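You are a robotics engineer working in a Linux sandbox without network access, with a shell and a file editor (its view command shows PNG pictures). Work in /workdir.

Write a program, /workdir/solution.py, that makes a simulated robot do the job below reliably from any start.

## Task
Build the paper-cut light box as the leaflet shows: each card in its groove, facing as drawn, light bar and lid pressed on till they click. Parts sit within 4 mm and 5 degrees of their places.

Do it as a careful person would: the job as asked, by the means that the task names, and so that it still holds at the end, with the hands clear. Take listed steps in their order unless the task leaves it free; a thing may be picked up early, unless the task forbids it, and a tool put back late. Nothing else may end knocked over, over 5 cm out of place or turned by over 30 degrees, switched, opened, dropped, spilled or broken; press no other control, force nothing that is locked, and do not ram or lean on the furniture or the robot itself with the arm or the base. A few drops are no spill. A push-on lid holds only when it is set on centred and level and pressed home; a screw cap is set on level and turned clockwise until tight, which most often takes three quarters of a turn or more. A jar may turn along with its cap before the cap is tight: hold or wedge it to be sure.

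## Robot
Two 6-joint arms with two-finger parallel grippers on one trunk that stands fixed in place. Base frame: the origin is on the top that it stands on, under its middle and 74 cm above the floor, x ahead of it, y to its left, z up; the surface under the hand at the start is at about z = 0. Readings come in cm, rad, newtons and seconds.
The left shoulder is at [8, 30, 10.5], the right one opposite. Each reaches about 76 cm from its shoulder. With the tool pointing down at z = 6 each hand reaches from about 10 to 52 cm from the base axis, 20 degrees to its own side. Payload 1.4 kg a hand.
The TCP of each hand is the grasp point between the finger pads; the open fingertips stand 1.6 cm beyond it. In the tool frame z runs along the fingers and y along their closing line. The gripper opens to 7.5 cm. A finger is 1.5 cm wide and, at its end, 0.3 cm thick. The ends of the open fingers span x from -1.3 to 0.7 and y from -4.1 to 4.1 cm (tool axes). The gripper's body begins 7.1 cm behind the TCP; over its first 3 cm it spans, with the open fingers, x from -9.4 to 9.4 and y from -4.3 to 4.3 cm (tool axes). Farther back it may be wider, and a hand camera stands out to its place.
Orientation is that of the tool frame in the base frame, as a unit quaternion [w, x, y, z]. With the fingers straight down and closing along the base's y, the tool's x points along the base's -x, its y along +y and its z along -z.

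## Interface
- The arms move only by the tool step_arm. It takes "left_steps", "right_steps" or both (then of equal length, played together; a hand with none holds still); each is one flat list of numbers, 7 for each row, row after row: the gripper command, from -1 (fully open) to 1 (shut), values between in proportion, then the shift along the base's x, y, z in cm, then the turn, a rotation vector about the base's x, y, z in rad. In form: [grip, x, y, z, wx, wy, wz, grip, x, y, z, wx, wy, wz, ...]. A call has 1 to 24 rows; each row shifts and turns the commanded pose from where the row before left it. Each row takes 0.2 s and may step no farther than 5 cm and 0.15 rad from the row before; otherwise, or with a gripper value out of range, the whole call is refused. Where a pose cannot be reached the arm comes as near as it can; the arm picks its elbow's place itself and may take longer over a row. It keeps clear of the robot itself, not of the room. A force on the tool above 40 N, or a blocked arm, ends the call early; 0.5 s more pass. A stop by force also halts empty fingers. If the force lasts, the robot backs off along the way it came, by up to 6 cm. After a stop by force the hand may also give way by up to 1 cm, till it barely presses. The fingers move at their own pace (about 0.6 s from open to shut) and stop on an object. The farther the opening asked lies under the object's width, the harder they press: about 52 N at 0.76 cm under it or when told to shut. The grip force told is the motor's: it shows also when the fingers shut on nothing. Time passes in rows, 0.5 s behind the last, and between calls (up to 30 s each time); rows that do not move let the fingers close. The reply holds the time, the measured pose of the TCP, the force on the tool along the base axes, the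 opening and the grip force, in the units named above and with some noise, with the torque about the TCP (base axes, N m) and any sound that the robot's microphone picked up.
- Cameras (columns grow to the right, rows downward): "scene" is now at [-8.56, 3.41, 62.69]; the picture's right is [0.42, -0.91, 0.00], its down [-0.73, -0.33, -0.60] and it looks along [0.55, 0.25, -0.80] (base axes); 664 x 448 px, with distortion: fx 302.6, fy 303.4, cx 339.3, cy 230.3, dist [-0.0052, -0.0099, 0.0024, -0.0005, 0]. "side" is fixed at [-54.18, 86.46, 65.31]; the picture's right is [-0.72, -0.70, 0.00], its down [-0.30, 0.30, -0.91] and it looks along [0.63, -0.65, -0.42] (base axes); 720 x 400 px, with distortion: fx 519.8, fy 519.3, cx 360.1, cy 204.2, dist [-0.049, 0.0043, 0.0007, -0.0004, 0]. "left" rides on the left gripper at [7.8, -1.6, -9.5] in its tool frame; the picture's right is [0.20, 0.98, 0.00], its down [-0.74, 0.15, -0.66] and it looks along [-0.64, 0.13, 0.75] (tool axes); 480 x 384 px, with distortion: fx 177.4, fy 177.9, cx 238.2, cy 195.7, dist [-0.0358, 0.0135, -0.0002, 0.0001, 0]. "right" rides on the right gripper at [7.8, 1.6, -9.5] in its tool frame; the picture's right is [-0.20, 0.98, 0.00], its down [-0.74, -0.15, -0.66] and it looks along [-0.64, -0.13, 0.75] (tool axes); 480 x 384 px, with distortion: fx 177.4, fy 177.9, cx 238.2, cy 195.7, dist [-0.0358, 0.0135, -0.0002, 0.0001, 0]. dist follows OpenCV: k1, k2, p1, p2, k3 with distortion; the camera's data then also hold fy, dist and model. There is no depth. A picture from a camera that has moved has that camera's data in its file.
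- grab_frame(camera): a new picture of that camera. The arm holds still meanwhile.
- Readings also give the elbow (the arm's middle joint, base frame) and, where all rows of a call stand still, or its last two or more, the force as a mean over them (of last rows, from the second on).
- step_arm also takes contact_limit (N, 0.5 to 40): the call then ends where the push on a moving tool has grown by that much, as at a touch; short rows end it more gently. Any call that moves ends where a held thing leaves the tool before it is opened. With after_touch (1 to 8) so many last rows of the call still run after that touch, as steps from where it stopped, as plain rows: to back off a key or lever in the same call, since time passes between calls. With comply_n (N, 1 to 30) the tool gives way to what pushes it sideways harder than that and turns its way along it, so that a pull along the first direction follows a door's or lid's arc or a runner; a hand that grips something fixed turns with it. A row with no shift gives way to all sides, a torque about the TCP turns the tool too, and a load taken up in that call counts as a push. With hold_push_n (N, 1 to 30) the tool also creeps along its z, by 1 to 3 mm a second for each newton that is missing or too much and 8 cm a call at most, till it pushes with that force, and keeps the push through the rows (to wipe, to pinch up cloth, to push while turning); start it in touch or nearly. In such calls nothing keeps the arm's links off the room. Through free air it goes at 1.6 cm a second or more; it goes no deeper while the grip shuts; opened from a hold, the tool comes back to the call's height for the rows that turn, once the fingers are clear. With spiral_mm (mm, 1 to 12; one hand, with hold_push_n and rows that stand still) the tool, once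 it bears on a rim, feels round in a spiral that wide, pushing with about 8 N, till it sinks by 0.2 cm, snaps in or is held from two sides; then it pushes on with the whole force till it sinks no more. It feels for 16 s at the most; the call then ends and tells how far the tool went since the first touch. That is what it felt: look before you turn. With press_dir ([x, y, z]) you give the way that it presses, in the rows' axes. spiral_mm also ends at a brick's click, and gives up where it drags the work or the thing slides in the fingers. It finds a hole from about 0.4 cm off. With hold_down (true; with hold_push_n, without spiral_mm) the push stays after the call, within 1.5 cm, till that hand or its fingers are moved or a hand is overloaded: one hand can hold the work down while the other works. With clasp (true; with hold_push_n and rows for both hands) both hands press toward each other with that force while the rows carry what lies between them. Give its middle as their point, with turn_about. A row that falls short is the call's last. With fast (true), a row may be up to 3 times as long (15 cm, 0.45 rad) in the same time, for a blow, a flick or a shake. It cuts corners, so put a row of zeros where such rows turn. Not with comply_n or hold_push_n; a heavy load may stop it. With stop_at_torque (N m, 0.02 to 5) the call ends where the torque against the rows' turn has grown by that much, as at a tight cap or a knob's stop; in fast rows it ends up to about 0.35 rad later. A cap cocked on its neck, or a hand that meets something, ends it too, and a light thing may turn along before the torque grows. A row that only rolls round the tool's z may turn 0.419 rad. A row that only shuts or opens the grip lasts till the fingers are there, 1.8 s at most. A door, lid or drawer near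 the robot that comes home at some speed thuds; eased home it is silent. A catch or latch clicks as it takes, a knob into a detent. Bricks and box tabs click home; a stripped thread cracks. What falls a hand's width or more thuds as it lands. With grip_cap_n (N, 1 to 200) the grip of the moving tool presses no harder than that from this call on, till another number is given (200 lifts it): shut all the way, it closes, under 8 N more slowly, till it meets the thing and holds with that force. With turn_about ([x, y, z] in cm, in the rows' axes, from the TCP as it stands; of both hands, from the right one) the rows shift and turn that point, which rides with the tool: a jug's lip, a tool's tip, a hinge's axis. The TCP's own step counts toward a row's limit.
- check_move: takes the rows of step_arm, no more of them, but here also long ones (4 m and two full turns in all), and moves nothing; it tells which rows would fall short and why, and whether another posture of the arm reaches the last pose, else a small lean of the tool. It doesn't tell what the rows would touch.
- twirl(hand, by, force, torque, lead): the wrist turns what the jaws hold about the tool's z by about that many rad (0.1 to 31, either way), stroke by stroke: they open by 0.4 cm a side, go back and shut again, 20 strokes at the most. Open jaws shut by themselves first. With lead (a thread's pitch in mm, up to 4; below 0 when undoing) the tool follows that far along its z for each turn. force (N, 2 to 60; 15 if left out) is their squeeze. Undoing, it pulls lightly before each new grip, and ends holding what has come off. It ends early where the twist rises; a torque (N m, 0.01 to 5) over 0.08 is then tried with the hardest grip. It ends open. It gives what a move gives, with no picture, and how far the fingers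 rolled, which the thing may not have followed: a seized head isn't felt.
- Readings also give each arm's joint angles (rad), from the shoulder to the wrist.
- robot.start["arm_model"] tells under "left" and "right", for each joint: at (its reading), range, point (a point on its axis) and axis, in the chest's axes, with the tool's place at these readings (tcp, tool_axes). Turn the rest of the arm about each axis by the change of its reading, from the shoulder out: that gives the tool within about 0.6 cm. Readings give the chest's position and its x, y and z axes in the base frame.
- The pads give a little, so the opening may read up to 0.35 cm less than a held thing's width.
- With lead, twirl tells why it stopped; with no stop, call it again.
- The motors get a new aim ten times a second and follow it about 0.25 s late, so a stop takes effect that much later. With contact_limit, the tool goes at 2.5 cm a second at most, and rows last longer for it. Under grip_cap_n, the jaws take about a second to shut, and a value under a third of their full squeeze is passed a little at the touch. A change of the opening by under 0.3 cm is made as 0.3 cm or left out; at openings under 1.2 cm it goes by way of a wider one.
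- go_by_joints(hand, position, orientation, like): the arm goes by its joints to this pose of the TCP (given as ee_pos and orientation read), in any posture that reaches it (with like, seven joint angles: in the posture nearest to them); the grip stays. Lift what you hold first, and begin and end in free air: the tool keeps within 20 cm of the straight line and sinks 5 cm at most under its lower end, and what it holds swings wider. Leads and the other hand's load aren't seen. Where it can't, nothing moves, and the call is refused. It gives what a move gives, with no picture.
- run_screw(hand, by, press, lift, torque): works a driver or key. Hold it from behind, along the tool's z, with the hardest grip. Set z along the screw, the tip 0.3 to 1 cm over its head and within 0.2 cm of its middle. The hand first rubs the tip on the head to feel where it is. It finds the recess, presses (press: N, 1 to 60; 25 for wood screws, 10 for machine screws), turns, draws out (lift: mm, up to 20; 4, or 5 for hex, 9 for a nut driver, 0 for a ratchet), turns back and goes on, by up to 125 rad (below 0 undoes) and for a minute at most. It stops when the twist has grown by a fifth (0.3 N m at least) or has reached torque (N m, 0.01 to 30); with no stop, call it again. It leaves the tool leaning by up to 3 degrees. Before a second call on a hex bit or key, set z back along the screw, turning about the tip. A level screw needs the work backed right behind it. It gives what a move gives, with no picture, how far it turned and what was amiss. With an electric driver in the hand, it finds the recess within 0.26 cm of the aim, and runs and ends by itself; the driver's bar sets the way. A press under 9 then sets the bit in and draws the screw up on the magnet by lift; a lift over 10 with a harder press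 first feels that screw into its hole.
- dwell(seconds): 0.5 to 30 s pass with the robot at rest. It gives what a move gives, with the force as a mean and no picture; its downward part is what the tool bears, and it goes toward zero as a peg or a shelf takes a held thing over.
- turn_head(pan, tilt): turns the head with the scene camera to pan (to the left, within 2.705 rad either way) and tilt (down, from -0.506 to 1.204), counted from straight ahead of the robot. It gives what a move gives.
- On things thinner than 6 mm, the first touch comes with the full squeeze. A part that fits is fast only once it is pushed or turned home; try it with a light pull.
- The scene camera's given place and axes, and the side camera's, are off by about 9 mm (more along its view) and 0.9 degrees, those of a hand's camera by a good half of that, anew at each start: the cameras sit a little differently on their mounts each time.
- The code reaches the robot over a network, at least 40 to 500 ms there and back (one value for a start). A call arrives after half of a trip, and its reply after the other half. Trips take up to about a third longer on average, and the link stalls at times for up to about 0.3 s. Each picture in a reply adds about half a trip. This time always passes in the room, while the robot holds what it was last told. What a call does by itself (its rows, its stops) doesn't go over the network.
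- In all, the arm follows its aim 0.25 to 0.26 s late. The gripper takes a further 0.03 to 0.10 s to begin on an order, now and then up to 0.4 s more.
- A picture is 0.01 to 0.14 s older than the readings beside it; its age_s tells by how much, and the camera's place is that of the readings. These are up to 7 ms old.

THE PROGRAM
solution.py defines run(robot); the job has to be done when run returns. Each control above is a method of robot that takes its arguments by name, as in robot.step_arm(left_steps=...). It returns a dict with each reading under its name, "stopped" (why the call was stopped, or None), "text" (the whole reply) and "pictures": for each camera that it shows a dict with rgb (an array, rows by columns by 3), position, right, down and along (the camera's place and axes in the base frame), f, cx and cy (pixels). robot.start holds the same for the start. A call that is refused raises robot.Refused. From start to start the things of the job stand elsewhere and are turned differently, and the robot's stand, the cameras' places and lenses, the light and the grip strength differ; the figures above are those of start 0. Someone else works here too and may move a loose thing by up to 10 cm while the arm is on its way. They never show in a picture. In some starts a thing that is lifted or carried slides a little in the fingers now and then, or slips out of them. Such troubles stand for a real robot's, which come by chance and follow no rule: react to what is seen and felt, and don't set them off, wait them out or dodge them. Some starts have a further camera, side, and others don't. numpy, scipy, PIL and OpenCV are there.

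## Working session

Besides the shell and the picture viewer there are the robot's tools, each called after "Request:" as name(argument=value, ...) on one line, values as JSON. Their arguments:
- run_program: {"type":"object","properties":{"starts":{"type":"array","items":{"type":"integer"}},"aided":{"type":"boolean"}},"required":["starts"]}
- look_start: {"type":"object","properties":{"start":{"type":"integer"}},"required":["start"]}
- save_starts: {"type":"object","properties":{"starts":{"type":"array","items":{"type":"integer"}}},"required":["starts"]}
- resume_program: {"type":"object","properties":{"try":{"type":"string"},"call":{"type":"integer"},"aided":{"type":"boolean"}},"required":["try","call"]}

Start 0 reads:
clock: 0.0
left_ee_pos: [39.61, 29.25, 11.91]
left_orientation: [-0.004, -0.004, 1.0, -0.009]
left_wrist_force: [-1.2, -0.4, 0.2]
left_torque: [-0.07, -0.02, 0.0]
left_opening: 7.5
left_gripper_force: 0.1
left_joint angles: [0.01, 0.431, 0.0, 1.325, 1.395, 1.553, 0.017]
left_elbow: [18.99, 29.91, 34.5]
right_ee_pos: [40.02, -29.33, 12.37]
right_orientation: [0.0, 0.005, 1.0, 0.009]
right_wrist_force: [0.4, 0.2, -0.6]
right_torque: [0.01, 0.02, 0.02]
right_opening: 7.5
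right_gripper_force: 0.0
right_joint angles: [0.009, 0.442, 0.0, 1.288, 1.412, 1.553, 0.019]
right_elbow: [19.3, -29.91, 34.4]
chest position: [-0.0, 0.01, 10.5]
chest axes: [[1.0, 0.0, 0.0], [0.0, 1.0, 0.0], [0.0, 0.0, 1.0]]
head pan, tilt: [0.431, 0.925]
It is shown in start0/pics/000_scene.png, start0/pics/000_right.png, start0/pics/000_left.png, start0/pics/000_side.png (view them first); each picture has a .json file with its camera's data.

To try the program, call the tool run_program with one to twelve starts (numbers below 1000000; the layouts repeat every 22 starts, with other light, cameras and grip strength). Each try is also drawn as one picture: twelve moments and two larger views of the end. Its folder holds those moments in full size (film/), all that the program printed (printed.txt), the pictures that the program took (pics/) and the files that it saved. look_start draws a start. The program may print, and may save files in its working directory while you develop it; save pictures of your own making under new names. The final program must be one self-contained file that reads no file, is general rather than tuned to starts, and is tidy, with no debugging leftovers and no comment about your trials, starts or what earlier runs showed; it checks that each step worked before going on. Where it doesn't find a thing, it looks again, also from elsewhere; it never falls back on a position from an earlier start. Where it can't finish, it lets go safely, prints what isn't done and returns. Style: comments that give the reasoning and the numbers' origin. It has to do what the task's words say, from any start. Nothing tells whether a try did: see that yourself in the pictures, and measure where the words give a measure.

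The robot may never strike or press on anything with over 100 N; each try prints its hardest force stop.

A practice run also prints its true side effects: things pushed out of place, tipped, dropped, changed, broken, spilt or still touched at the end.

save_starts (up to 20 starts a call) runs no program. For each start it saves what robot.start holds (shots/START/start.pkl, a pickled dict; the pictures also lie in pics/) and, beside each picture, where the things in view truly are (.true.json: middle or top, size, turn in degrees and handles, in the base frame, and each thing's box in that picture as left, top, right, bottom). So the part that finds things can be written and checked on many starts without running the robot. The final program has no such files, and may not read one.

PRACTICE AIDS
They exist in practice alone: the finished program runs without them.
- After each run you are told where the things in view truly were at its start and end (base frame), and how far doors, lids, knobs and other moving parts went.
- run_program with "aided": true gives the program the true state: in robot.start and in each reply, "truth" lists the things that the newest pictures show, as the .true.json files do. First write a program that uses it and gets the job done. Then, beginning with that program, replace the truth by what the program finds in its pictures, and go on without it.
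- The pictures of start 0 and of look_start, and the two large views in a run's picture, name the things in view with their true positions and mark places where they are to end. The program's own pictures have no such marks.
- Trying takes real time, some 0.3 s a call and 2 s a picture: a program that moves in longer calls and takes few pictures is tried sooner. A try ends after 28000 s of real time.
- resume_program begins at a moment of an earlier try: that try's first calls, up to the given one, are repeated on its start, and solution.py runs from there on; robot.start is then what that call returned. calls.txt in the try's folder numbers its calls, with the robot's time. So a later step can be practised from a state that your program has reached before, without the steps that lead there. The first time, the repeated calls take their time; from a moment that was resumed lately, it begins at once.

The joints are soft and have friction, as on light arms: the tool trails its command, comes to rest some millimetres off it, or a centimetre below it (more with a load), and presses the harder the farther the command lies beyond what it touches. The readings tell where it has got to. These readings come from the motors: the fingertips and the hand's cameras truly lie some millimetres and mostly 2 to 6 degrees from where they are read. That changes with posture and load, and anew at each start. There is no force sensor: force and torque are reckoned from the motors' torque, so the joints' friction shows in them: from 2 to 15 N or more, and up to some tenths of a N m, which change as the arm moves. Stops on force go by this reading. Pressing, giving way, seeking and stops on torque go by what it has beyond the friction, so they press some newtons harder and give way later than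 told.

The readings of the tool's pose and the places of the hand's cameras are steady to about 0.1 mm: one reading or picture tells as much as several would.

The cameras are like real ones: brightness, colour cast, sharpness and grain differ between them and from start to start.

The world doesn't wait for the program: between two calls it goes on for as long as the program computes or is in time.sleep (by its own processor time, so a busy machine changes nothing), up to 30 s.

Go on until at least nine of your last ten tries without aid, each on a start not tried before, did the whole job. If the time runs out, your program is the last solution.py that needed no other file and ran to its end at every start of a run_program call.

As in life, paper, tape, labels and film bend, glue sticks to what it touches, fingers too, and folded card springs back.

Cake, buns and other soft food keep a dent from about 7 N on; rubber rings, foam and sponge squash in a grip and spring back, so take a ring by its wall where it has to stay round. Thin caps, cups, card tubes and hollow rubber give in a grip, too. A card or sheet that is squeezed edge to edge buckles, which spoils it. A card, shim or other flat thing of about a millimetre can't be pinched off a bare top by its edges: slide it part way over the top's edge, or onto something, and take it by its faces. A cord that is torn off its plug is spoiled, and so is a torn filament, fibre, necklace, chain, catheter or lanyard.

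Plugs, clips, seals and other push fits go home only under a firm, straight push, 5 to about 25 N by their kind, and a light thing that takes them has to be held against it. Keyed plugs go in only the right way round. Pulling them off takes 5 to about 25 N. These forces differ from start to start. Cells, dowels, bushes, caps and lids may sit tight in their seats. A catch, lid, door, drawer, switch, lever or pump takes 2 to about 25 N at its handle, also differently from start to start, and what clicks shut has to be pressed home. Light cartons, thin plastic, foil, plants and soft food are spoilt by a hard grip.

```bash
cd /workdir && ls -laR . | head -50 && for f in start0/pics/*.json; do echo $f; cat $f; echo; done; nproc; free -g; python3 -V
```

```text
.:
total 16
drwxr-xr-x  4 agent agent 4096 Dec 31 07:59 .
drwxr-xr-x 22 root  root  4096 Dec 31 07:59 ..
drwxr-xr-x  2 agent agent 4096 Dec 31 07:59 pics
drwxr-xr-x  3 agent agent 4096 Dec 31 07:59 start0

./pics:
total 8
drwxr-xr-x 2 agent agent 4096 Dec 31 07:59 .
drwxr-xr-x 4 agent agent 4096 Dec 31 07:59 ..

./start0:
total 12
drwxr-xr-x 3 agent agent 4096 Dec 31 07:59 .
drwxr-xr-x 4 agent agent 4096 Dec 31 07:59 ..
drwxr-xr-x 2 agent agent 4096 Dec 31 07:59 pics

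./start0/pics:
total 1488
drwxr-xr-x 2 agent agent   4096 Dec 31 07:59 .
drwxr-xr-x 3 agent agent   4096 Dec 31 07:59 ..
-rw-r--r-- 1 agent agent    273 Jan  1  1970 000_left.json
-rw-r--r-- 1 agent agent 257963 Jan  1  1970 000_left.png
-rw-r--r-- 1 agent agent    274 Jan  1  1970 000_right.json
-rw-r--r-- 1 agent agent 316424 Jan  1  1970 000_right.png
-rw-r--r-- 1 agent agent    274 Jan  1  1970 000_scene.json
-rw-r--r-- 1 agent agent 478286 Jan  1  1970 000_scene.png
-rw-r--r-- 1 agent agent    274 Jan  1  1970 000_side.json
-rw-r--r-- 1 agent agent 440890 Jan  1  1970 000_side.png
start0/pics/000_left.json
{"position": [31.98, 27.74, 21.62], "right": [-0.2094, 0.9777, -0.015], "down": [0.7431, 0.1691, 0.6474], "along": [0.6356, 0.1244, -0.762], "f": 177.4, "cx": 238.2, "cy": 195.7, "fy": 177.9, "dist": [-0.0358, 0.0135, -0.0002, 0.0001, 0], "model": "radial", "age_s": 0.043}
start0/pics/000_right.json
{"position": [32.26, -27.76, 21.93], "right": [0.2144, 0.9766, 0.0182], "down": [0.7371, -0.174, 0.653], "along": [0.6408, -0.1266, -0.7572], "f": 177.4, "cx": 238.2, "cy": 195.7, "fy": 177.9, "dist": [-0.0358, 0.0135, -0.0002, 0.0001, 0], "model": "radial", "age_s": 0.029}
start0/pics/000_scene.json
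{"position": [-8.56, 3.41, 62.69], "right": [0.4172, -0.9088, 0.0], "down": [-0.7263, -0.3334, -0.6011], "along": [0.5463, 0.2508, -0.7991], "f": 302.6, "cx": 339.3, "cy": 230.3, "fy": 303.4, "dist": [-0.0052, -0.0099, 0.0024, -0.0005, 0], "model": "radial", "age_s": 0.044}
start0/pics/000_side.json
{"position": [-54.18, 86.46, 65.31], "right": [-0.7151, -0.6991, 0.0], "down": [-0.296, 0.3028, -0.9059], "along": [0.6333, -0.6478, -0.4235], "f": 519.8, "cx": 360.1, "cy": 204.2, "fy": 519.3, "dist": [-0.049, 0.0043, 0.0007, -0.0004, 0], "model": "radial", "age_s": 0.063}
2
               total        used        free      shared  buff/cache   available
Mem:               3           0           3           0           0           3
Swap:              0           0           0
Python 3.13.15
```

View /workdir/start0/pics/000_scene.png

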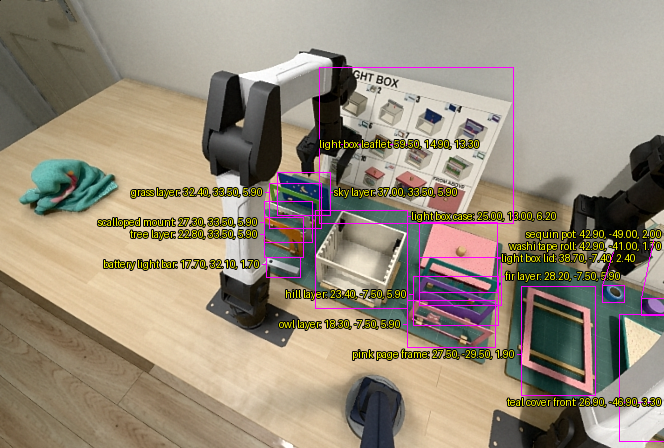

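View /workdir/start0/pics/000_right.png

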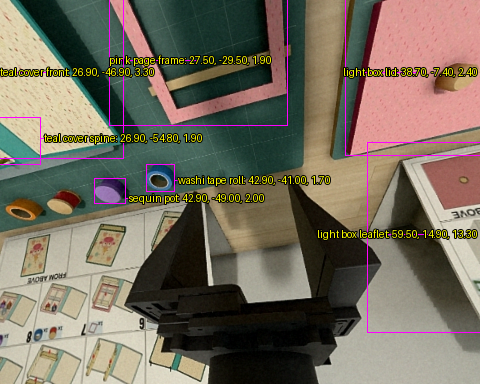

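View /workdir/start0/pics/000_left.png

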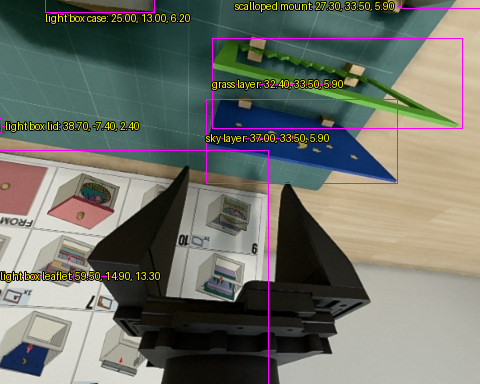

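View /workdir/start0/pics/000_side.png

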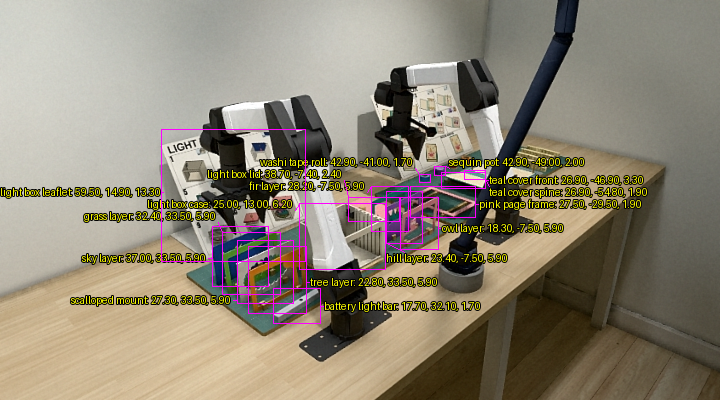

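Request:
save_starts(starts=[0,1,2,3,4,5,6,7,8,9,10,11,12,13,14,15,16,17,18,19])

```text
shots/0: start.pkl, pics/000_scene.true.json, pics/000_right.true.json, pics/000_left.true.json, pics/000_side.true.json
shots/1: start.pkl, pics/000_scene.true.json, pics/000_right.true.json, pics/000_left.true.json, pics/000_side.true.json
shots/2: start.pkl, pics/000_scene.true.json, pics/000_right.true.json, pics/000_left.true.json, pics/000_side.true.json
shots/3: start.pkl, pics/000_scene.true.json, pics/000_right.true.json, pics/000_left.true.json, pics/000_side.true.json
shots/4: start.pkl, pics/000_scene.true.json, pics/000_right.true.json, pics/000_left.true.json, pics/000_side.true.json
shots/5: start.pkl, pics/000_scene.true.json, pics/000_right.true.json, pics/000_left.true.json, pics/000_side.true.json
shots/6: start.pkl, pics/000_scene.true.json, pics/000_right.true.json, pics/000_left.true.json, pics/000_side.true.json
shots/7: start.pkl, pics/000_scene.true.json, pics/000_right.true.json, pics/000_left.true.json, pics/000_side.true.json
shots/8: start.pkl, pics/000_scene.true.json, pics/000_right.true.json, pics/000_left.true.json, pics/000_side.true.json
shots/9: start.pkl, pics/000_scene.true.json, pics/000_right.true.json, pics/000_left.true.json, pics/000_side.true.json
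shots/10: start.pkl, pics/000_scene.true.json, pics/000_right.true.json, pics/000_left.true.json, pics/000_side.true.json
shots/11: start.pkl, pics/000_scene.true.json, pics/000_right.true.json, pics/000_left.true.json, pics/000_side.true.json
shots/12: start.pkl, pics/000_scene.true.json, pics/000_right.true.json, pics/000_left.true.json, pics/000_side.true.json
shots/13: start.pkl, pics/000_scene.true.json, pics/000_right.true.json, pics/000_left.true.json, pics/000_side.true.json
shots/14: start.pkl, pics/000_scene.true.json, pics/000_right.true.json, pics/000_left.true.json, pics/000_side.true.json
shots/15: start.pkl, pics/000_scene.true.json, pics/000_right.true.json, pics/000_left.true.json, pics/000_side.true.json
shots/16: start.pkl, pics/000_scene.true.json, pics/000_right.true.json, pics/000_left.true.json, pics/000_side.true.json
shots/17: start.pkl, pics/000_scene.true.json, pics/000_right.true.json, pics/000_left.true.json, pics/000_side.true.json
shots/18: start.pkl, pics/000_scene.true.json, pics/000_right.true.json, pics/000_left.true.json, pics/000_side.true.json
shots/19: start.pkl, pics/000_scene.true.json, pics/000_right.true.json, pics/000_left.true.json, pics/000_side.true.json
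```

Request:
look_start(start=1)

```text
clock: 0.0
left_ee_pos: [39.92, 29.15, 11.56]
left_orientation: [0.001, -0.004, 1.0, -0.01]
left_wrist_force: [-0.6, 0.1, 0.1]
left_torque: [-0.01, 0.0, 0.01]
left_opening: 7.5
left_gripper_force: 0.1
left_joint angles: [0.012, 0.433, 0.0, 1.333, 1.372, 1.55, 0.019]
left_elbow: [19.11, 29.8, 34.48]
right_ee_pos: [40.02, -29.24, 12.24]
right_orientation: [-0.003, 0.002, 1.0, 0.01]
right_wrist_force: [1.1, 0.1, -0.5]
right_torque: [0.0, -0.02, -0.03]
right_opening: 7.5
right_gripper_force: 0.2
right_joint angles: [0.01, 0.447, 0.0, 1.286, 1.414, 1.55, 0.014]
right_elbow: [19.4, -29.9, 34.29]
chest position: [0.01, 0.0, 10.51]
chest axes: [[1.0, 0.0, 0.0], [0.0, 1.0, 0.0], [0.0, 0.0, 1.0]]
head pan, tilt: [0.353, 0.953]
pictures: runs/002_start1/pics/000_scene.png, runs/002_start1/pics/000_right.png, runs/002_start1/pics/000_left.png, runs/002_start1/pics/000_side.png
```

Request:
save_starts(starts=[20,21,22,23,24,25,26,27,28,29,30,31,32,33,34,35,36,37,38,39])

```text
shots/20: start.pkl, pics/000_scene.true.json, pics/000_right.true.json, pics/000_left.true.json, pics/000_side.true.json
shots/21: start.pkl, pics/000_scene.true.json, pics/000_right.true.json, pics/000_left.true.json, pics/000_side.true.json
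shots/22: start.pkl, pics/000_scene.true.json, pics/000_right.true.json, pics/000_left.true.json, pics/000_side.true.json
shots/23: start.pkl, pics/000_scene.true.json, pics/000_right.true.json, pics/000_left.true.json, pics/000_side.true.json
shots/24: start.pkl, pics/000_scene.true.json, pics/000_right.true.json, pics/000_left.true.json, pics/000_side.true.json
shots/25: start.pkl, pics/000_scene.true.json, pics/000_right.true.json, pics/000_left.true.json, pics/000_side.true.json
shots/26: start.pkl, pics/000_scene.true.json, pics/000_right.true.json, pics/000_left.true.json, pics/000_side.true.json
shots/27: start.pkl, pics/000_scene.true.json, pics/000_right.true.json, pics/000_left.true.json, pics/000_side.true.json
shots/28: start.pkl, pics/000_scene.true.json, pics/000_right.true.json, pics/000_left.true.json, pics/000_side.true.json
shots/29: start.pkl, pics/000_scene.true.json, pics/000_right.true.json, pics/000_left.true.json, pics/000_side.true.json
shots/30: start.pkl, pics/000_scene.true.json, pics/000_right.true.json, pics/000_left.true.json, pics/000_side.true.json
shots/31: start.pkl, pics/000_scene.true.json, pics/000_right.true.json, pics/000_left.true.json, pics/000_side.true.json
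shots/32: start.pkl, pics/000_scene.true.json, pics/000_right.true.json, pics/000_left.true.json, pics/000_side.true.json
shots/33: start.pkl, pics/000_scene.true.json, pics/000_right.true.json, pics/000_left.true.json, pics/000_side.true.json
shots/34: start.pkl, pics/000_scene.true.json, pics/000_right.true.json, pics/000_left.true.json, pics/000_side.true.json
shots/35: start.pkl, pics/000_scene.true.json, pics/000_right.true.json, pics/000_left.true.json, pics/000_side.true.json
shots/36: start.pkl, pics/000_scene.true.json, pics/000_right.true.json, pics/000_left.true.json, pics/000_side.true.json
shots/37: start.pkl, pics/000_scene.true.json, pics/000_right.true.json, pics/000_left.true.json, pics/000_side.true.json
shots/38: start.pkl, pics/000_scene.true.json, pics/000_right.true.json, pics/000_left.true.json, pics/000_side.true.json
shots/39: start.pkl, pics/000_scene.true.json, pics/000_right.true.json, pics/000_left.true.json, pics/000_side.true.json
```

```bash
cd /workdir && ls -R shots/0 runs; cat shots/0/pics/000_scene.true.json; echo; python3 -c "
import pickle
d=pickle.load(open('shots/0/start.pkl','rb'))
for k,v in d.items():
    if k=='pictures':
        for c,p in v.items(): print(c,{a:(b if a!='rgb' else b.shape) for a,b in p.items()})
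    else: print(k,v)
"; pip list 2>/dev/null
```

```text
runs:
002_start1

runs/002_start1:
pics

runs/002_start1/pics:
000_left.json
000_left.png
000_right.json
000_right.png
000_scene.json
000_scene.png
000_side.json
000_side.png

shots/0:
pics
start.pkl

shots/0/pics:
000_left.json
000_left.png
000_left.true.json
000_right.json
000_right.png
000_right.true.json
000_scene.json
000_scene.png
000_scene.true.json
000_side.json
000_side.png
000_side.true.json
{"time_s": 0.0, "things": [{"name": "scalloped mount", "centre": [27.3, 33.5, 5.9], "size": [14.0, 0.2, 10.0], "yaw": -90.0, "tilt": 2, "foot_top_z": [0.9, 10.9], "box": [264, 201, 312, 242]}, {"name": "grass layer", "centre": [32.4, 33.5, 5.9], "size": [14.0, 0.2, 10.0], "yaw": -90.0, "tilt": 2, "foot_top_z": [0.9, 10.9], "box": [269, 183, 321, 228]}, {"name": "owl layer", "centre": [18.3, -7.5, 5.9], "size": [14.0, 0.2, 10.0], "yaw": -90.0, "tilt": 3, "foot_top_z": [0.9, 10.9], "box": [407, 300, 495, 347]}, {"name": "tree layer", "centre": [22.8, 33.5, 5.9], "size": [14.0, 0.2, 10.0], "yaw": -90.0, "tilt": 2, "foot_top_z": [0.9, 10.9], "box": [264, 217, 303, 257]}, {"name": "fir layer", "centre": [28.2, -7.5, 5.9], "size": [14.0, 0.2, 10.0], "yaw": -90.0, "tilt": 2, "foot_top_z": [0.9, 10.9], "box": [419, 257, 501, 305]}, {"name": "hill layer", "centre": [23.4, -7.5, 5.9], "size": [14.0, 0.2, 10.0], "yaw": -90.0, "tilt": 2, "foot_top_z": [0.9, 10.9], "box": [413, 276, 498, 325]}, {"name": "sky layer", "centre": [37.0, 33.5, 5.9], "size": [14.0, 0.2, 10.0], "yaw": -90.0, "tilt": 2, "foot_top_z": [0.9, 10.9], "box": [277, 172, 330, 215]}, {"name": "battery light bar", "centre": [17.7, 32.1, 1.7], "size": [13.9, 1.6, 1.6], "yaw": -86.0, "tilt": 0, "foot_top_z": [0.9, 2.5], "box": [266, 257, 300, 277]}, {"name": "light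 box lid", "centre": [38.7, -7.4, 2.4], "size": [15.8, 14.2, 3.0], "yaw": -89.0, "tilt": 0, "foot_top_z": [0.9, 3.9], "box": [419, 222, 497, 292]}, {"name": "washi tape roll", "centre": [42.9, -41.0, 1.7], "size": [3.4, 3.4, 1.6], "yaw": -90.0, "tilt": 0, "foot_top_z": [0.9, 2.5], "box": [602, 285, 624, 302]}, {"name": "pink page frame", "centre": [27.5, -29.5, 1.9], "size": [12.7, 17.8, 0.3], "yaw": -90.0, "tilt": 0, "foot_top_z": [1.7, 2.0], "box": [521, 286, 595, 395]}, {"name": "light box case", "centre": [25.0, 13.0, 6.2], "size": [15.0, 13.4, 10.6], "yaw": -90.0, "tilt": 0, "foot_top_z": [0.9, 11.5], "box": [315, 210, 407, 308]}, {"name": "sequin pot", "centre": [42.9, -49.0, 2.0], "size": [3.3, 3.3, 2.1], "yaw": -90.0, "tilt": 0, "foot_top_z": [0.9, 3.0], "box": [641, 298, 665, 315]}, {"name": "teal cover front", "centre": [26.9, -46.9, 3.3], "handles": [[26.9, -41.1, 4.5]], "moves": "turns", "axis": [1.0, 0.0, 0.0], "pivot": [26.9, -53.4, 2.0], "now": 12.0, "shut_open": [90.0, 0.0], "box": [619, 314, 692, 441]}, {"name": "light box leaflet", "centre": [59.5, 14.9, 13.3], "size": [42.0, 19.3, 26.5], "yaw": -90.0, "tilt": 0, "foot_top_z": [0.0, 26.5], "box": [319, 67, 513, 223]}, {"name": "teal cover spine", "centre": [26.9, -54.8, 1.9], "moves": "turns", "axis": [1.0, 0.0, 0.0], "pivot": [26.9, -56.3, 2.0], "now": -0.0, "shut_open": [90.0, 0.0]}]}
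stopped None
text clock: 0.0
left_ee_pos: [39.61, 29.25, 11.91]
left_orientation: [-0.004, -0.004, 1.0, -0.009]
left_wrist_force: [-1.2, -0.4, 0.2]
left_torque: [-0.07, -0.02, 0.0]
left_opening: 7.5
left_gripper_force: 0.1
left_joint angles: [0.01, 0.431, 0.0, 1.325, 1.395, 1.553, 0.017]
left_elbow: [18.99, 29.91, 34.5]
right_ee_pos: [40.02, -29.33, 12.37]
right_orientation: [0.0, 0.005, 1.0, 0.009]
right_wrist_force: [0.4, 0.2, -0.6]
right_torque: [0.01, 0.02, 0.02]
right_opening: 7.5
right_gripper_force: 0.0
right_joint angles: [0.009, 0.442, 0.0, 1.288, 1.412, 1.553, 0.019]
right_elbow: [19.3, -29.91, 34.4]
chest position: [-0.0, 0.01, 10.5]
chest axes: [[1.0, 0.0, 0.0], [0.0, 1.0, 0.0], [0.0, 0.0, 1.0]]
head pan, tilt: [0.431, 0.925]
clock 0.0
left_ee_pos [39.61, 29.25, 11.91]
left_orientation [-0.004, -0.004, 1.0, -0.009]
left_wrist_force [-1.2, -0.4, 0.2]
left_torque [-0.07, -0.02, 0.0]
left_opening 7.5
left_gripper_force 0.1
left_joint angles [0.01, 0.431, 0.0, 1.325, 1.395, 1.553, 0.017]
left_elbow [18.99, 29.91, 34.5]
right_ee_pos [40.02, -29.33, 12.37]
right_orientation [0.0, 0.005, 1.0, 0.009]
right_wrist_force [0.4, 0.2, -0.6]
right_torque [0.01, 0.02, 0.02]
right_opening 7.5
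right_gripper_force 0.0
right_joint angles [0.009, 0.442, 0.0, 1.288, 1.412, 1.553, 0.019]
right_elbow [19.3, -29.91, 34.4]
chest position [-0.0, 0.01, 10.5]
chest axes [[1.0, 0.0, 0.0], [0.0, 1.0, 0.0], [0.0, 0.0, 1.0]]
head pan, tilt [0.431, 0.925]
scene {'position': array([-8.56,  3.41, 62.69]), 'right': array([ 0.4172, -0.9088,  0.    ]), 'down': array([-0.7263, -0.3334, -0.6011]), 'along': array([ 0.5463,  0.2508, -0.7991]), 'f': 302.6, 'cx': 339.3, 'cy': 230.3, 'fy': 303.4, 'dist': array([-0.0052, -0.0099,  0.0024, -0.0005,  0.    ]), 'model': 'radial', 'age_s': 0.044, 'rgb': (448, 664, 3)}
right {'position': array([ 32.26, -27.76,  21.93]), 'right': array([0.2144, 0.9766, 0.0182]), 'down': array([ 0.7371, -0.174 ,  0.653 ]), 'along': array([ 0.6408, -0.1266, -0.7572]), 'f': 177.4, 'cx': 238.2, 'cy': 195.7, 'fy': 177.9, 'dist': array([-0.0358,  0.0135, -0.0002,  0.0001,  0.    ]), 'model': 'radial', 'age_s': 0.029, 'rgb': (384, 480, 3)}
left {'position': array([31.98, 27.74, 21.62]), 'right': array([-0.2094,  0.9777, -0.015 ]), 'down': array([0.7431, 0.1691, 0.6474]), 'along': array([ 0.6356,  0.1244, -0.762 ]), 'f': 177.4, 'cx': 238.2, 'cy': 195.7, 'fy': 177.9, 'dist': array([-0.0358,  0.0135, -0.0002,  0.0001,  0.    ]), 'model': 'radial', 'age_s': 0.043, 'rgb': (384, 480, 3)}
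side {'position': array([-54.18,  86.46,  65.31]), 'right': array([-0.7151, -0.6991,  0.    ]), 'down': array([-0.296 ,  0.3028, -0.9059]), 'along': array([ 0.6333, -0.6478, -0.4235]), 'f': 519.8, 'cx': 360.1, 'cy': 204.2, 'fy': 519.3, 'dist': array([-0.049 ,  0.0043,  0.0007, -0.0004,  0.    ]), 'model': 'radial', 'age_s': 0.063, 'rgb': (400, 720, 3)}
arm_model {'left': {'at': [0.01047, 0.4304, 0.0, 1.32523, 1.39399, 1.55264, 0.01815], 'range': [[-2.58309, 3.01942], [-1.53589, 2.05949], [0.0, 0.0], [0.03491, 3.05433], [-1.53589, 1.53589], [0.03491, 3.10669], [-2.05949, 2.05949]], 'point': [[6.0, 30.0, -4.09], [8.0, 29.98, 0.0], [8.0, 29.98, 0.0], [19.02, 29.86, 24.0], [44.2, 29.59, 25.39], [48.09, 29.56, 17.96], [44.11, 29.53, 14.46]], 'axis': [[0.0, 0.0, -1.0], [0.0105, 0.9999, 0.0], [0.0, 0.0, 0.0], [0.0105, 0.9999, 0.0], [0.0105, 0.9999, 0.0], [0.9999, -0.0105, -0.0079], [0.0081, 0.0181, 0.9998]], 'slides': [False, False, False, False, False, False, False], 'tcp': [39.61, 29.26, 1.4], 'tool_axes': [[-0.9999, -0.0075, 0.0083], [-0.0077, 0.9998, -0.0181], [-0.0081, -0.0181, -0.9998]]}, 'right': {'at': [0.0089, 0.44227, 0.0, 1.28823, 1.41127, 1.55282, 0.01937], 'range': [[-2.58309, 3.01942], [-1.53589, 2.05949], [0.0, 0.0], [0.03491, 3.05433], [-1.53589, 1.53589], [0.03491, 3.10669], [-2.05949, 2.05949]], 'point': [[6.0, -30.0, -4.09], [8.0, -29.98, 0.0], [8.0, -29.98, 0.0], [19.3, -29.88, 23.86], [44.44, -29.66, 25.89], [48.39, -29.62, 18.49], [44.44, -29.6, 14.96]], 'axis': [[0.0, 0.0, 1.0], [-0.0088, 1.0, 0.0], [0.0, 0.0, 0.0], [-0.0088, 1.0, 0.0], [-0.0088, 1.0, 0.0], [-1.0, -0.0088, 0.0001], [-0.0003, 0.018, -0.9998]], 'slides': [False, False, False, False, False, False, False], 'tcp': [40.03, -29.31, 1.87], 'tool_axes': [[-0.9999, 0.0105, 0.0005], [0.0105, 0.9998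, 0.0179], [-0.0003, 0.018, -0.9998]]}}
```

```bash
cd /workdir && python3 -c "
import json,glob
for s in range(40):
    T={}
    for f in glob.glob(f'shots/{s}/pics/*.true.json'):
        for t in json.load(open(f))['things']: T[t['name']]=t
    print('---',s, len(glob.glob(f'shots/{s}/pics/*.true.json')))
    if s<24:
      for n,t in sorted(T.items(), key=lambda a:(round(a[1]['centre'][1]/8),a[1]['centre'][0])):
        if 'layer' in n or 'mount' in n or 'light' in n: print('  ',n,t['centre'],t.get('size'),t.get('yaw'),t.get('tilt'))
      print('   others:',[(n,t['centre'][:2]) for n,t in T.items() if not('layer' in n or 'mount' in n or 'light' in n)])
" | cut -c1-400 | head -190; python3 -c "
import cv2,scipy,numpy,PIL;print(cv2.__version__,scipy.__version__,numpy.__version__,PIL.__version__)"
```

```text
--- 0 4
   owl layer [18.3, -7.5, 5.9] [14.0, 0.2, 10.0] -90.0 3
   hill layer [23.4, -7.5, 5.9] [14.0, 0.2, 10.0] -90.0 2
   fir layer [28.2, -7.5, 5.9] [14.0, 0.2, 10.0] -90.0 2
   light box lid [38.7, -7.4, 2.4] [15.8, 14.2, 3.0] -89.0 0
   light box case [25.0, 13.0, 6.2] [15.0, 13.4, 10.6] -90.0 0
   light box leaflet [59.5, 14.9, 13.3] [42.0, 19.3, 26.5] -90.0 0
   battery light bar [17.7, 32.1, 1.7] [13.9, 1.6, 1.6] -86.0 0
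   tree layer [22.8, 33.5, 5.9] [14.0, 0.2, 10.0] -90.0 2
   scalloped mount [27.3, 33.5, 5.9] [14.0, 0.2, 10.0] -90.0 2
   grass layer [32.4, 33.5, 5.9] [14.0, 0.2, 10.0] -90.0 2
   sky layer [37.0, 33.5, 5.9] [14.0, 0.2, 10.0] -90.0 2
   others: [('washi tape roll', [42.9, -41.0]), ('pink page frame', [27.5, -29.5]), ('sequin pot', [42.9, -49.0]), ('teal cover front', [26.9, -46.9]), ('teal cover spine', [26.9, -54.8])]
--- 1 4
   owl layer [18.3, -7.5, 5.9] [14.0, 0.2, 10.0] -90.0 3
   hill layer [23.4, -7.5, 5.9] [14.0, 0.2, 10.0] -90.0 2
   fir layer [28.2, -7.5, 5.9] [14.0, 0.2, 10.0] -90.0 2
   light box lid [39.4, -4.7, 2.4] [15.8, 14.2, 3.0] -93.0 0
   light box case [25.0, 13.0, 6.2] [15.0, 13.4, 10.6] -90.0 0
   light box leaflet [58.6, 13.0, 13.3] [42.0, 19.3, 26.5] -90.0 0
   battery light bar [19.8, 33.2, 1.7] [13.9, 1.6, 1.6] -87.0 0
   tree layer [22.8, 33.5, 5.9] [14.0, 0.2, 10.0] -90.0 2
   scalloped mount [27.3, 33.5, 5.9] [14.0, 0.2, 10.0] -90.0 2
   grass layer [32.4, 33.5, 5.9] [14.0, 0.2, 10.0] -90.0 2
   sky layer [37.0, 33.5, 5.9] [14.0, 0.2, 10.0] -90.0 2
   others: [('washi tape roll', [42.9, -41.0]), ('pink page frame', [27.5, -29.5]), ('sequin pot', [42.9, -49.0]), ('teal cover front', [26.9, -46.9]), ('teal cover spine', [26.9, -54.8])]
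--- 2 4
   owl layer [18.3, -12.5, 5.9] [14.0, 0.2, 10.0] -90.0 3
   hill layer [23.4, -12.5, 5.9] [14.0, 0.2, 10.0] -90.0 2
   fir layer [28.2, -12.5, 5.9] [14.0, 0.2, 10.0] -90.0 2
   light box lid [39.2, -10.4, 2.4] [15.8, 14.2, 3.0] -89.0 0
   light box case [25.0, 8.0, 6.2] [15.0, 13.4, 10.6] -90.0 0
   light box leaflet [59.1, 6.7, 13.3] [42.0, 19.3, 26.5] -89.0 0
   battery light bar [16.6, 26.8, 1.7] [13.9, 1.6, 1.6] 93.0 0
   tree layer [22.8, 28.5, 5.9] [14.0, 0.2, 10.0] -90.0 2
   scalloped mount [27.3, 28.5, 5.9] [14.0, 0.2, 10.0] -90.0 2
   grass layer [32.4, 28.5, 5.9] [14.0, 0.2, 10.0] -90.0 2
   sky layer [37.0, 28.5, 5.9] [14.0, 0.2, 10.0] -90.0 2
   others: [('pink page frame', [27.5, -34.5]), ('washi tape roll', [42.9, -46.0]), ('sequin pot', [42.9, -54.0]), ('teal cover front', [26.9, -51.9]), ('teal cover spine', [26.9, -59.8])]
--- 3 4
   owl layer [18.3, -7.5, 5.9] [14.0, 0.2, 10.0] -90.0 3
   hill layer [23.4, -7.5, 5.9] [14.0, 0.2, 10.0] -90.0 2
   fir layer [28.2, -7.5, 5.9] [14.0, 0.2, 10.0] -90.0 2
   light box lid [39.7, -7.0, 2.4] [15.8, 14.2, 3.0] -91.0 0
   light box leaflet [59.5, 11.0, 13.3] [42.0, 19.3, 26.5] -89.0 0
   light box case [25.0, 13.0, 6.2] [15.0, 13.4, 10.6] -90.0 0
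   tree layer [22.8, 33.5, 5.9] [14.0, 0.2, 10.0] -90.0 2
   scalloped mount [27.3, 33.5, 5.9] [14.0, 0.2, 10.0] -90.0 2
   grass layer [32.4, 33.5, 5.9] [14.0, 0.2, 10.0] -90.0 2
   sky layer [37.0, 33.5, 5.9] [14.0, 0.2, 10.0] -90.0 2
   battery light bar [17.6, 43.3, 1.7] [13.9, 1.6, 1.6] 113.0 7
   others: [('washi tape roll', [42.9, -41.0]), ('pink page frame', [27.5, -29.5]), ('sequin pot', [42.9, -49.0]), ('teal cover front', [26.9, -46.9]), ('teal cover spine', [26.9, -54.8])]
--- 4 4
   owl layer [18.3, -7.5, 5.9] [14.0, 0.2, 10.0] -90.0 3
   hill layer [23.4, -7.5, 5.9] [14.0, 0.2, 10.0] -90.0 2
   fir layer [28.2, -7.5, 5.9] [14.0, 0.2, 10.0] -90.0 2
   light box lid [39.0, -6.6, 2.4] [15.8, 14.2, 3.0] -85.0 0
   light box leaflet [58.8, 10.6, 13.3] [42.0, 19.3, 26.5] -89.0 0
   light box case [25.0, 13.0, 6.2] [15.0, 13.4, 10.6] -90.0 0
   tree layer [22.8, 33.5, 5.9] [14.0, 0.2, 10.0] -90.0 2
   scalloped mount [27.3, 33.5, 5.9] [14.0, 0.2, 10.0] -90.0 2
   grass layer [32.4, 33.5, 5.9] [14.0, 0.2, 10.0] -90.0 2
   sky layer [37.0, 33.5, 5.9] [14.0, 0.2, 10.0] -90.0 2
   battery light bar [17.6, 39.1, 1.7] [13.9, 1.6, 1.6] 73.0 0
   others: [('washi tape roll', [42.9, -41.0]), ('pink page frame', [27.5, -29.5]), ('sequin pot', [42.9, -49.0]), ('teal cover front', [26.9, -46.9]), ('teal cover spine', [26.9, -54.8])]
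--- 5 4
   owl layer [18.3, -7.5, 5.9] [14.0, 0.2, 10.0] -90.0 3
   hill layer [23.4, -7.5, 5.9] [14.0, 0.2, 10.0] -90.0 2
   fir layer [28.2, -7.5, 5.9] [14.0, 0.2, 10.0] -90.0 2
   light box lid [37.5, -5.6, 2.4] [15.8, 14.2, 3.0] -90.0 0
   light box case [25.0, 13.0, 6.2] [15.0, 13.4, 10.6] -90.0 0
   light box leaflet [59.2, 14.2, 13.3] [42.0, 19.3, 26.5] -89.0 0
   tree layer [22.8, 33.5, 5.9] [14.0, 0.2, 10.0] -90.0 2
   scalloped mount [27.3, 33.5, 5.9] [14.0, 0.2, 10.0] -90.0 2
   grass layer [32.4, 33.5, 5.9] [14.0, 0.2, 10.0] -90.0 2
   sky layer [37.0, 33.5, 5.9] [14.0, 0.2, 10.0] -90.0 2
   battery light bar [45.0, 34.1, 1.7] [13.9, 1.6, 1.6] 76.0 0
   others: [('washi tape roll', [42.9, -41.0]), ('pink page frame', [27.5, -29.5]), ('sequin pot', [42.9, -49.0]), ('teal cover front', [26.9, -46.9]), ('teal cover spine', [26.9, -54.8])]
--- 6 4
   owl layer [18.3, -7.5, 5.9] [14.0, 0.2, 10.0] -90.0 3
   hill layer [23.4, -7.5, 5.9] [14.0, 0.2, 10.0] -90.0 2
   fir layer [28.2, -7.5, 5.9] [14.0, 0.2, 10.0] -90.0 2
   light box lid [39.0, -5.8, 2.4] [15.8, 14.2, 3.0] -94.0 0
   light box case [25.0, 13.0, 6.2] [15.0, 13.4, 10.6] -90.0 0
   light box leaflet [59.7, 12.9, 13.3] [42.0, 19.3, 26.5] -90.0 0
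   tree layer [22.8, 33.5, 5.9] [14.0, 0.2, 10.0] -90.0 2
   scalloped mount [27.3, 33.5, 5.9] [14.0, 0.2, 10.0] -90.0 2
   grass layer [32.4, 33.5, 5.9] [14.0, 0.2, 10.0] -90.0 2
   sky layer [37.0, 33.5, 5.9] [14.0, 0.2, 10.0] -90.0 2
   battery light bar [40.8, 40.9, 1.7] [13.9, 1.6, 1.6] 80.0 0
   others: [('washi tape roll', [42.9, -41.0]), ('pink page frame', [27.5, -29.5]), ('sequin pot', [42.9, -49.0]), ('teal cover front', [26.9, -46.9]), ('teal cover spine', [26.9, -54.8])]
--- 7 4
   owl layer [18.3, -12.5, 5.9] [14.0, 0.2, 10.0] -90.0 3
   hill layer [23.4, -12.5, 5.9] [14.0, 0.2, 10.0] -90.0 2
   fir layer [28.2, -12.5, 5.9] [14.0, 0.2, 10.0] -90.0 2
   light box lid [37.6, -10.9, 2.4] [15.8, 14.2, 3.0] -87.0 0
   light box case [25.0, 8.0, 6.2] [15.0, 13.4, 10.6] -90.0 0
   light box leaflet [59.4, 7.1, 13.3] [42.0, 19.3, 26.5] -90.0 0
   battery light bar [41.2, 17.5, 1.7] [13.9, 1.6, 1.6] -85.0 0
   tree layer [22.8, 28.5, 5.9] [14.0, 0.2, 10.0] -90.0 2
   scalloped mount [27.3, 28.5, 5.9] [14.0, 0.2, 10.0] -90.0 2
   grass layer [32.4, 28.5, 5.9] [14.0, 0.2, 10.0] -90.0 2
   sky layer [37.0, 28.5, 5.9] [14.0, 0.2, 10.0] -90.0 2
   others: [('pink page frame', [27.5, -34.5]), ('washi tape roll', [42.9, -46.0]), ('sequin pot', [42.9, -54.0]), ('teal cover front', [26.9, -51.9]), ('teal cover spine', [26.9, -59.8])]
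--- 8 4
   owl layer [18.3, -7.5, 5.9] [14.0, 0.2, 10.0] -90.0 3
   hill layer [23.4, -7.5, 5.9] [14.0, 0.2, 10.0] -90.0 2
   fir layer [28.2, -7.5, 5.9] [14.0, 0.2, 10.0] -90.0 2
   light box lid [37.3, -6.4, 2.4] [15.8, 14.2, 3.0] -89.0 0
   light box leaflet [59.0, 3.3, 13.3] [42.0, 19.3, 26.5] -91.0 0
   light box case [25.0, 13.0, 6.2] [15.0, 13.4, 10.6] -90.0 0
   battery light bar [18.1, 33.2, 1.7] [13.9, 1.6, 1.6] -82.0 0
   tree layer [22.8, 33.5, 5.9] [14.0, 0.2, 10.0] -90.0 2
   scalloped mount [27.3, 33.5, 5.9] [14.0, 0.2, 10.0] -90.0 2
   grass layer [32.4, 33.5, 5.9] [14.0, 0.2, 10.0] -90.0 2
   sky layer [37.0, 33.5, 5.9] [14.0, 0.2, 10.0] -90.0 2
   others: [('washi tape roll', [42.9, -41.0]), ('pink page frame', [27.5, -29.5]), ('sequin pot', [42.9, -49.0]), ('teal cover front', [26.9, -46.9]), ('teal cover spine', [26.9, -54.8])]
--- 9 4
   owl layer [18.3, -7.5, 5.9] [14.0, 0.2, 10.0] -90.0 3
   hill layer [23.4, -7.5, 5.9] [14.0, 0.2, 10.0] -90.0 2
   fir layer [28.2, -7.5, 5.9] [14.0, 0.2, 10.0] -90.0 2
   light box lid [39.1, -7.5, 2.4] [15.8, 14.2, 3.0] -90.0 0
   light box case [25.0, 13.0, 6.2] [15.0, 13.4, 10.6] -90.0 0
   light box leaflet [58.6, 13.0, 13.3] [42.0, 19.3, 26.5] -90.0 0
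   tree layer [22.8, 33.5, 5.9] [14.0, 0.2, 10.0] -90.0 2
   scalloped mount [27.3, 33.5, 5.9] [14.0, 0.2, 10.0] -90.0 2
   grass layer [32.4, 33.5, 5.9] [14.0, 0.2, 10.0] -90.0 2
   sky layer [37.0, 33.5, 5.9] [14.0, 0.2, 10.0] -90.0 2
   battery light bar [19.3, 40.6, 1.7] [13.9, 1.6, 1.6] -89.0 0
   others: [('pink page frame', [27.5, -29.5]), ('washi tape roll', [42.9, -41.0]), ('sequin pot', [42.9, -49.0]), ('teal cover front', [26.9, -46.9]), ('teal cover spine', [26.9, -54.8])]
--- 10 4
   owl layer [18.3, -7.5, 5.9] [14.0, 0.2, 10.0] -90.0 3
   hill layer [23.4, -7.5, 5.9] [14.0, 0.2, 10.0] -90.0 2
   fir layer [28.2, -7.5, 5.9] [14.0, 0.2, 10.0] -90.0 2
   light box lid [39.1, -7.5, 2.4] [15.8, 14.2, 3.0] -90.0 0
   light box case [25.0, 13.0, 6.2] [15.0, 13.4, 10.6] -90.0 0
   battery light bar [38.3, 15.0, 1.7] [13.9, 1.6, 1.6] -85.0 0
   light box leaflet [59.4, 17.6, 13.3] [42.0, 19.3, 26.5] -90.0 0
   tree layer [22.8, 33.5, 5.9] [14.0, 0.2, 10.0] -90.0 2
   scalloped mount [27.3, 33.5, 5.9] [14.0, 0.2, 10.0] -90.0 2
   grass layer [32.4, 33.5, 5.9] [14.0, 0.2, 10.0] -90.0 2
   sky layer [37.0, 33.5, 5.9] [14.0, 0.2, 10.0] -90.0 2
   others: [('washi tape roll', [42.9, -41.0]), ('pink page frame', [27.5, -29.5]), ('sequin pot', [42.9, -49.0]), ('teal cover front', [26.9, -46.9]), ('teal cover spine', [26.9, -54.8])]
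--- 11 4
   owl layer [18.3, -7.5, 5.9] [14.0, 0.2, 10.0] -90.0 3
   hill layer [23.4, -7.5, 5.9] [14.0, 0.2, 10.0] -90.0 2
   fir layer [28.2, -7.5, 5.9] [14.0, 0.2, 10.0] -90.0 2
   light box lid [38.4, -6.2, 2.4] [15.8, 14.2, 3.0] -89.0 0
   light box case [25.0, 13.0, 6.2] [15.0, 13.4, 10.6] -90.0 0
   light box leaflet [59.5, 15.1, 13.3] [42.0, 19.3, 26.5] -90.0 0
   battery light bar [26.0, 23.7, 1.7] [13.9, 1.6, 1.6] 4.0 0
   tree layer [22.8, 33.5, 5.9] [14.0, 0.2, 10.0] -90.0 2
   scalloped mount [27.3, 33.5, 5.9] [14.0, 0.2, 10.0] -90.0 2
   grass layer [32.4, 33.5, 5.9] [14.0, 0.2, 10.0] -90.0 2
   sky layer [37.0, 33.5, 5.9] [14.0, 0.2, 10.0] -90.0 2
   others: [('washi tape roll', [42.9, -41.0]), ('pink page frame', [27.5, -29.5]), ('sequin pot', [42.9, -49.0]), ('teal cover front', [26.9, -46.9]), ('teal cover spine', [26.9, -54.8])]
--- 12 4
   owl layer [18.3, -7.5, 5.9] [14.0, 0.2, 10.0] -90.0 3
   hill layer [23.4, -7.5, 5.9] [14.0, 0.2, 10.0] -90.0 2
   fir layer [28.2, -7.5, 5.9] [14.0, 0.2, 10.0] -90.0 2
   light box lid [38.9, -6.2, 2.4] [15.8, 14.2, 3.0] -94.0 0
   light box case [25.0, 13.0, 6.2] [15.0, 13.4, 10.6] -90.0 0
   light box leaflet [58.6, 13.0, 13.3] [42.0, 19.3, 26.5] -90.0 0
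   battery light bar [17.5, 29.7, 1.7] [13.9, 1.6, 1.6] -96.0 0
   tree layer [22.8, 33.5, 5.9] [14.0, 0.2, 10.0] -90.0 2
   scalloped mount [27.3, 33.5, 5.9] [14.0, 0.2, 10.0] -90.0 2
   grass layer [32.4, 33.5, 5.9] [14.0, 0.2, 10.0] -90.0 2
   sky layer [37.0, 33.5, 5.9] [14.0, 0.2, 10.0] -90.0 2
   others: [('washi tape roll', [42.9, -41.0]), ('pink page frame', [27.5, -29.5]), ('sequin pot', [42.9, -49.0]), ('teal cover front', [26.9, -46.9]), ('teal cover spine', [26.9, -54.8])]
--- 13 4
   owl layer [18.3, -7.5, 5.9] [14.0, 0.2, 10.0] -90.0 3
   hill layer [23.4, -7.5, 5.9] [14.0, 0.2, 10.0] -90.0 2
   fir layer [28.2, -7.5, 5.9] [14.0, 0.2, 10.0] -90.0 2
   light box lid [37.7, -5.7, 2.4] [15.8, 14.2, 3.0] -93.0 0
   light box case [25.0, 13.0, 6.2] [15.0, 13.4, 10.6] -90.0 0
   battery light bar [38.9, 17.2, 1.7] [13.9, 1.6, 1.6] 62.0 0
   light box leaflet [58.7, 16.2, 13.3] [42.0, 19.3, 26.5] -90.0 0
   tree layer [22.8, 33.5, 5.9] [14.0, 0.2, 10.0] -90.0 2
   scalloped mount [27.3, 33.5, 5.9] [14.0, 0.2, 10.0] -90.0 2
   grass layer [32.4, 33.5, 5.9] [14.0, 0.2, 10.0] -90.0 2
   sky layer [37.0, 33.5, 5.9] [14.0, 0.2, 10.0] -90.0 2
   others: [('washi tape roll', [42.9, -41.0]), ('pink page frame', [27.5, -29.5]), ('sequin pot', [42.9, -49.0]), ('teal cover front', [26.9, -46.9]), ('teal cover spine', [26.9, -54.8])]
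--- 14 4
   owl layer [18.3, -7.5, 5.9] [14.0, 0.2, 10.0] -90.0 3
   hill layer [23.4, -7.5, 5.9] [14.0, 0.2, 10.0] -90.0 2
   fir layer [28.2, -7.5, 5.9] [14.0, 0.2, 10.0] -90.0 2
   light box lid [37.6, -6.2, 2.4] [15.8, 14.2, 3.0] -91.0 0
   light box case [25.0, 13.0, 6.2] [15.0, 13.4, 10.6] -90.0 0
   light box leaflet [58.6, 13.0, 13.3] [42.0, 19.3, 26.5] -90.0 0
   tree layer [22.8, 33.5, 5.9] [14.0, 0.2, 10.0] -90.0 2
4.12.0 1.16.1 2.3.5 12.3.0
```

```bash
cd /workdir && mkdir -p v && python3 -c "
import cv2,numpy as np
ims=[cv2.imread(f'shots/{s}/pics/000_scene.png') for s in range(12)]
print([i.shape for i in ims])
ims=[cv2.resize(i,(664,448)) for i in ims]
cv2.imwrite('v/a.png',np.vstack([np.hstack(ims[i*3:i*3+3]) for i in range(3)]))
i=cv2.imread('shots/0/pics/000_scene.png')
cv2.imwrite('v/b.png',cv2.resize(i[50:380,240:540],None,fx=4,fy=4,interpolation=cv2.INTER_CUBIC))
"
```

```text
[(448, 664, 3), (448, 664, 3), (448, 664, 3), (448, 664, 3), (448, 664, 3), (448, 664, 3), (448, 664, 3), (448, 664, 3), (448, 664, 3), (448, 664, 3), (448, 664, 3), (448, 664, 3)]
```

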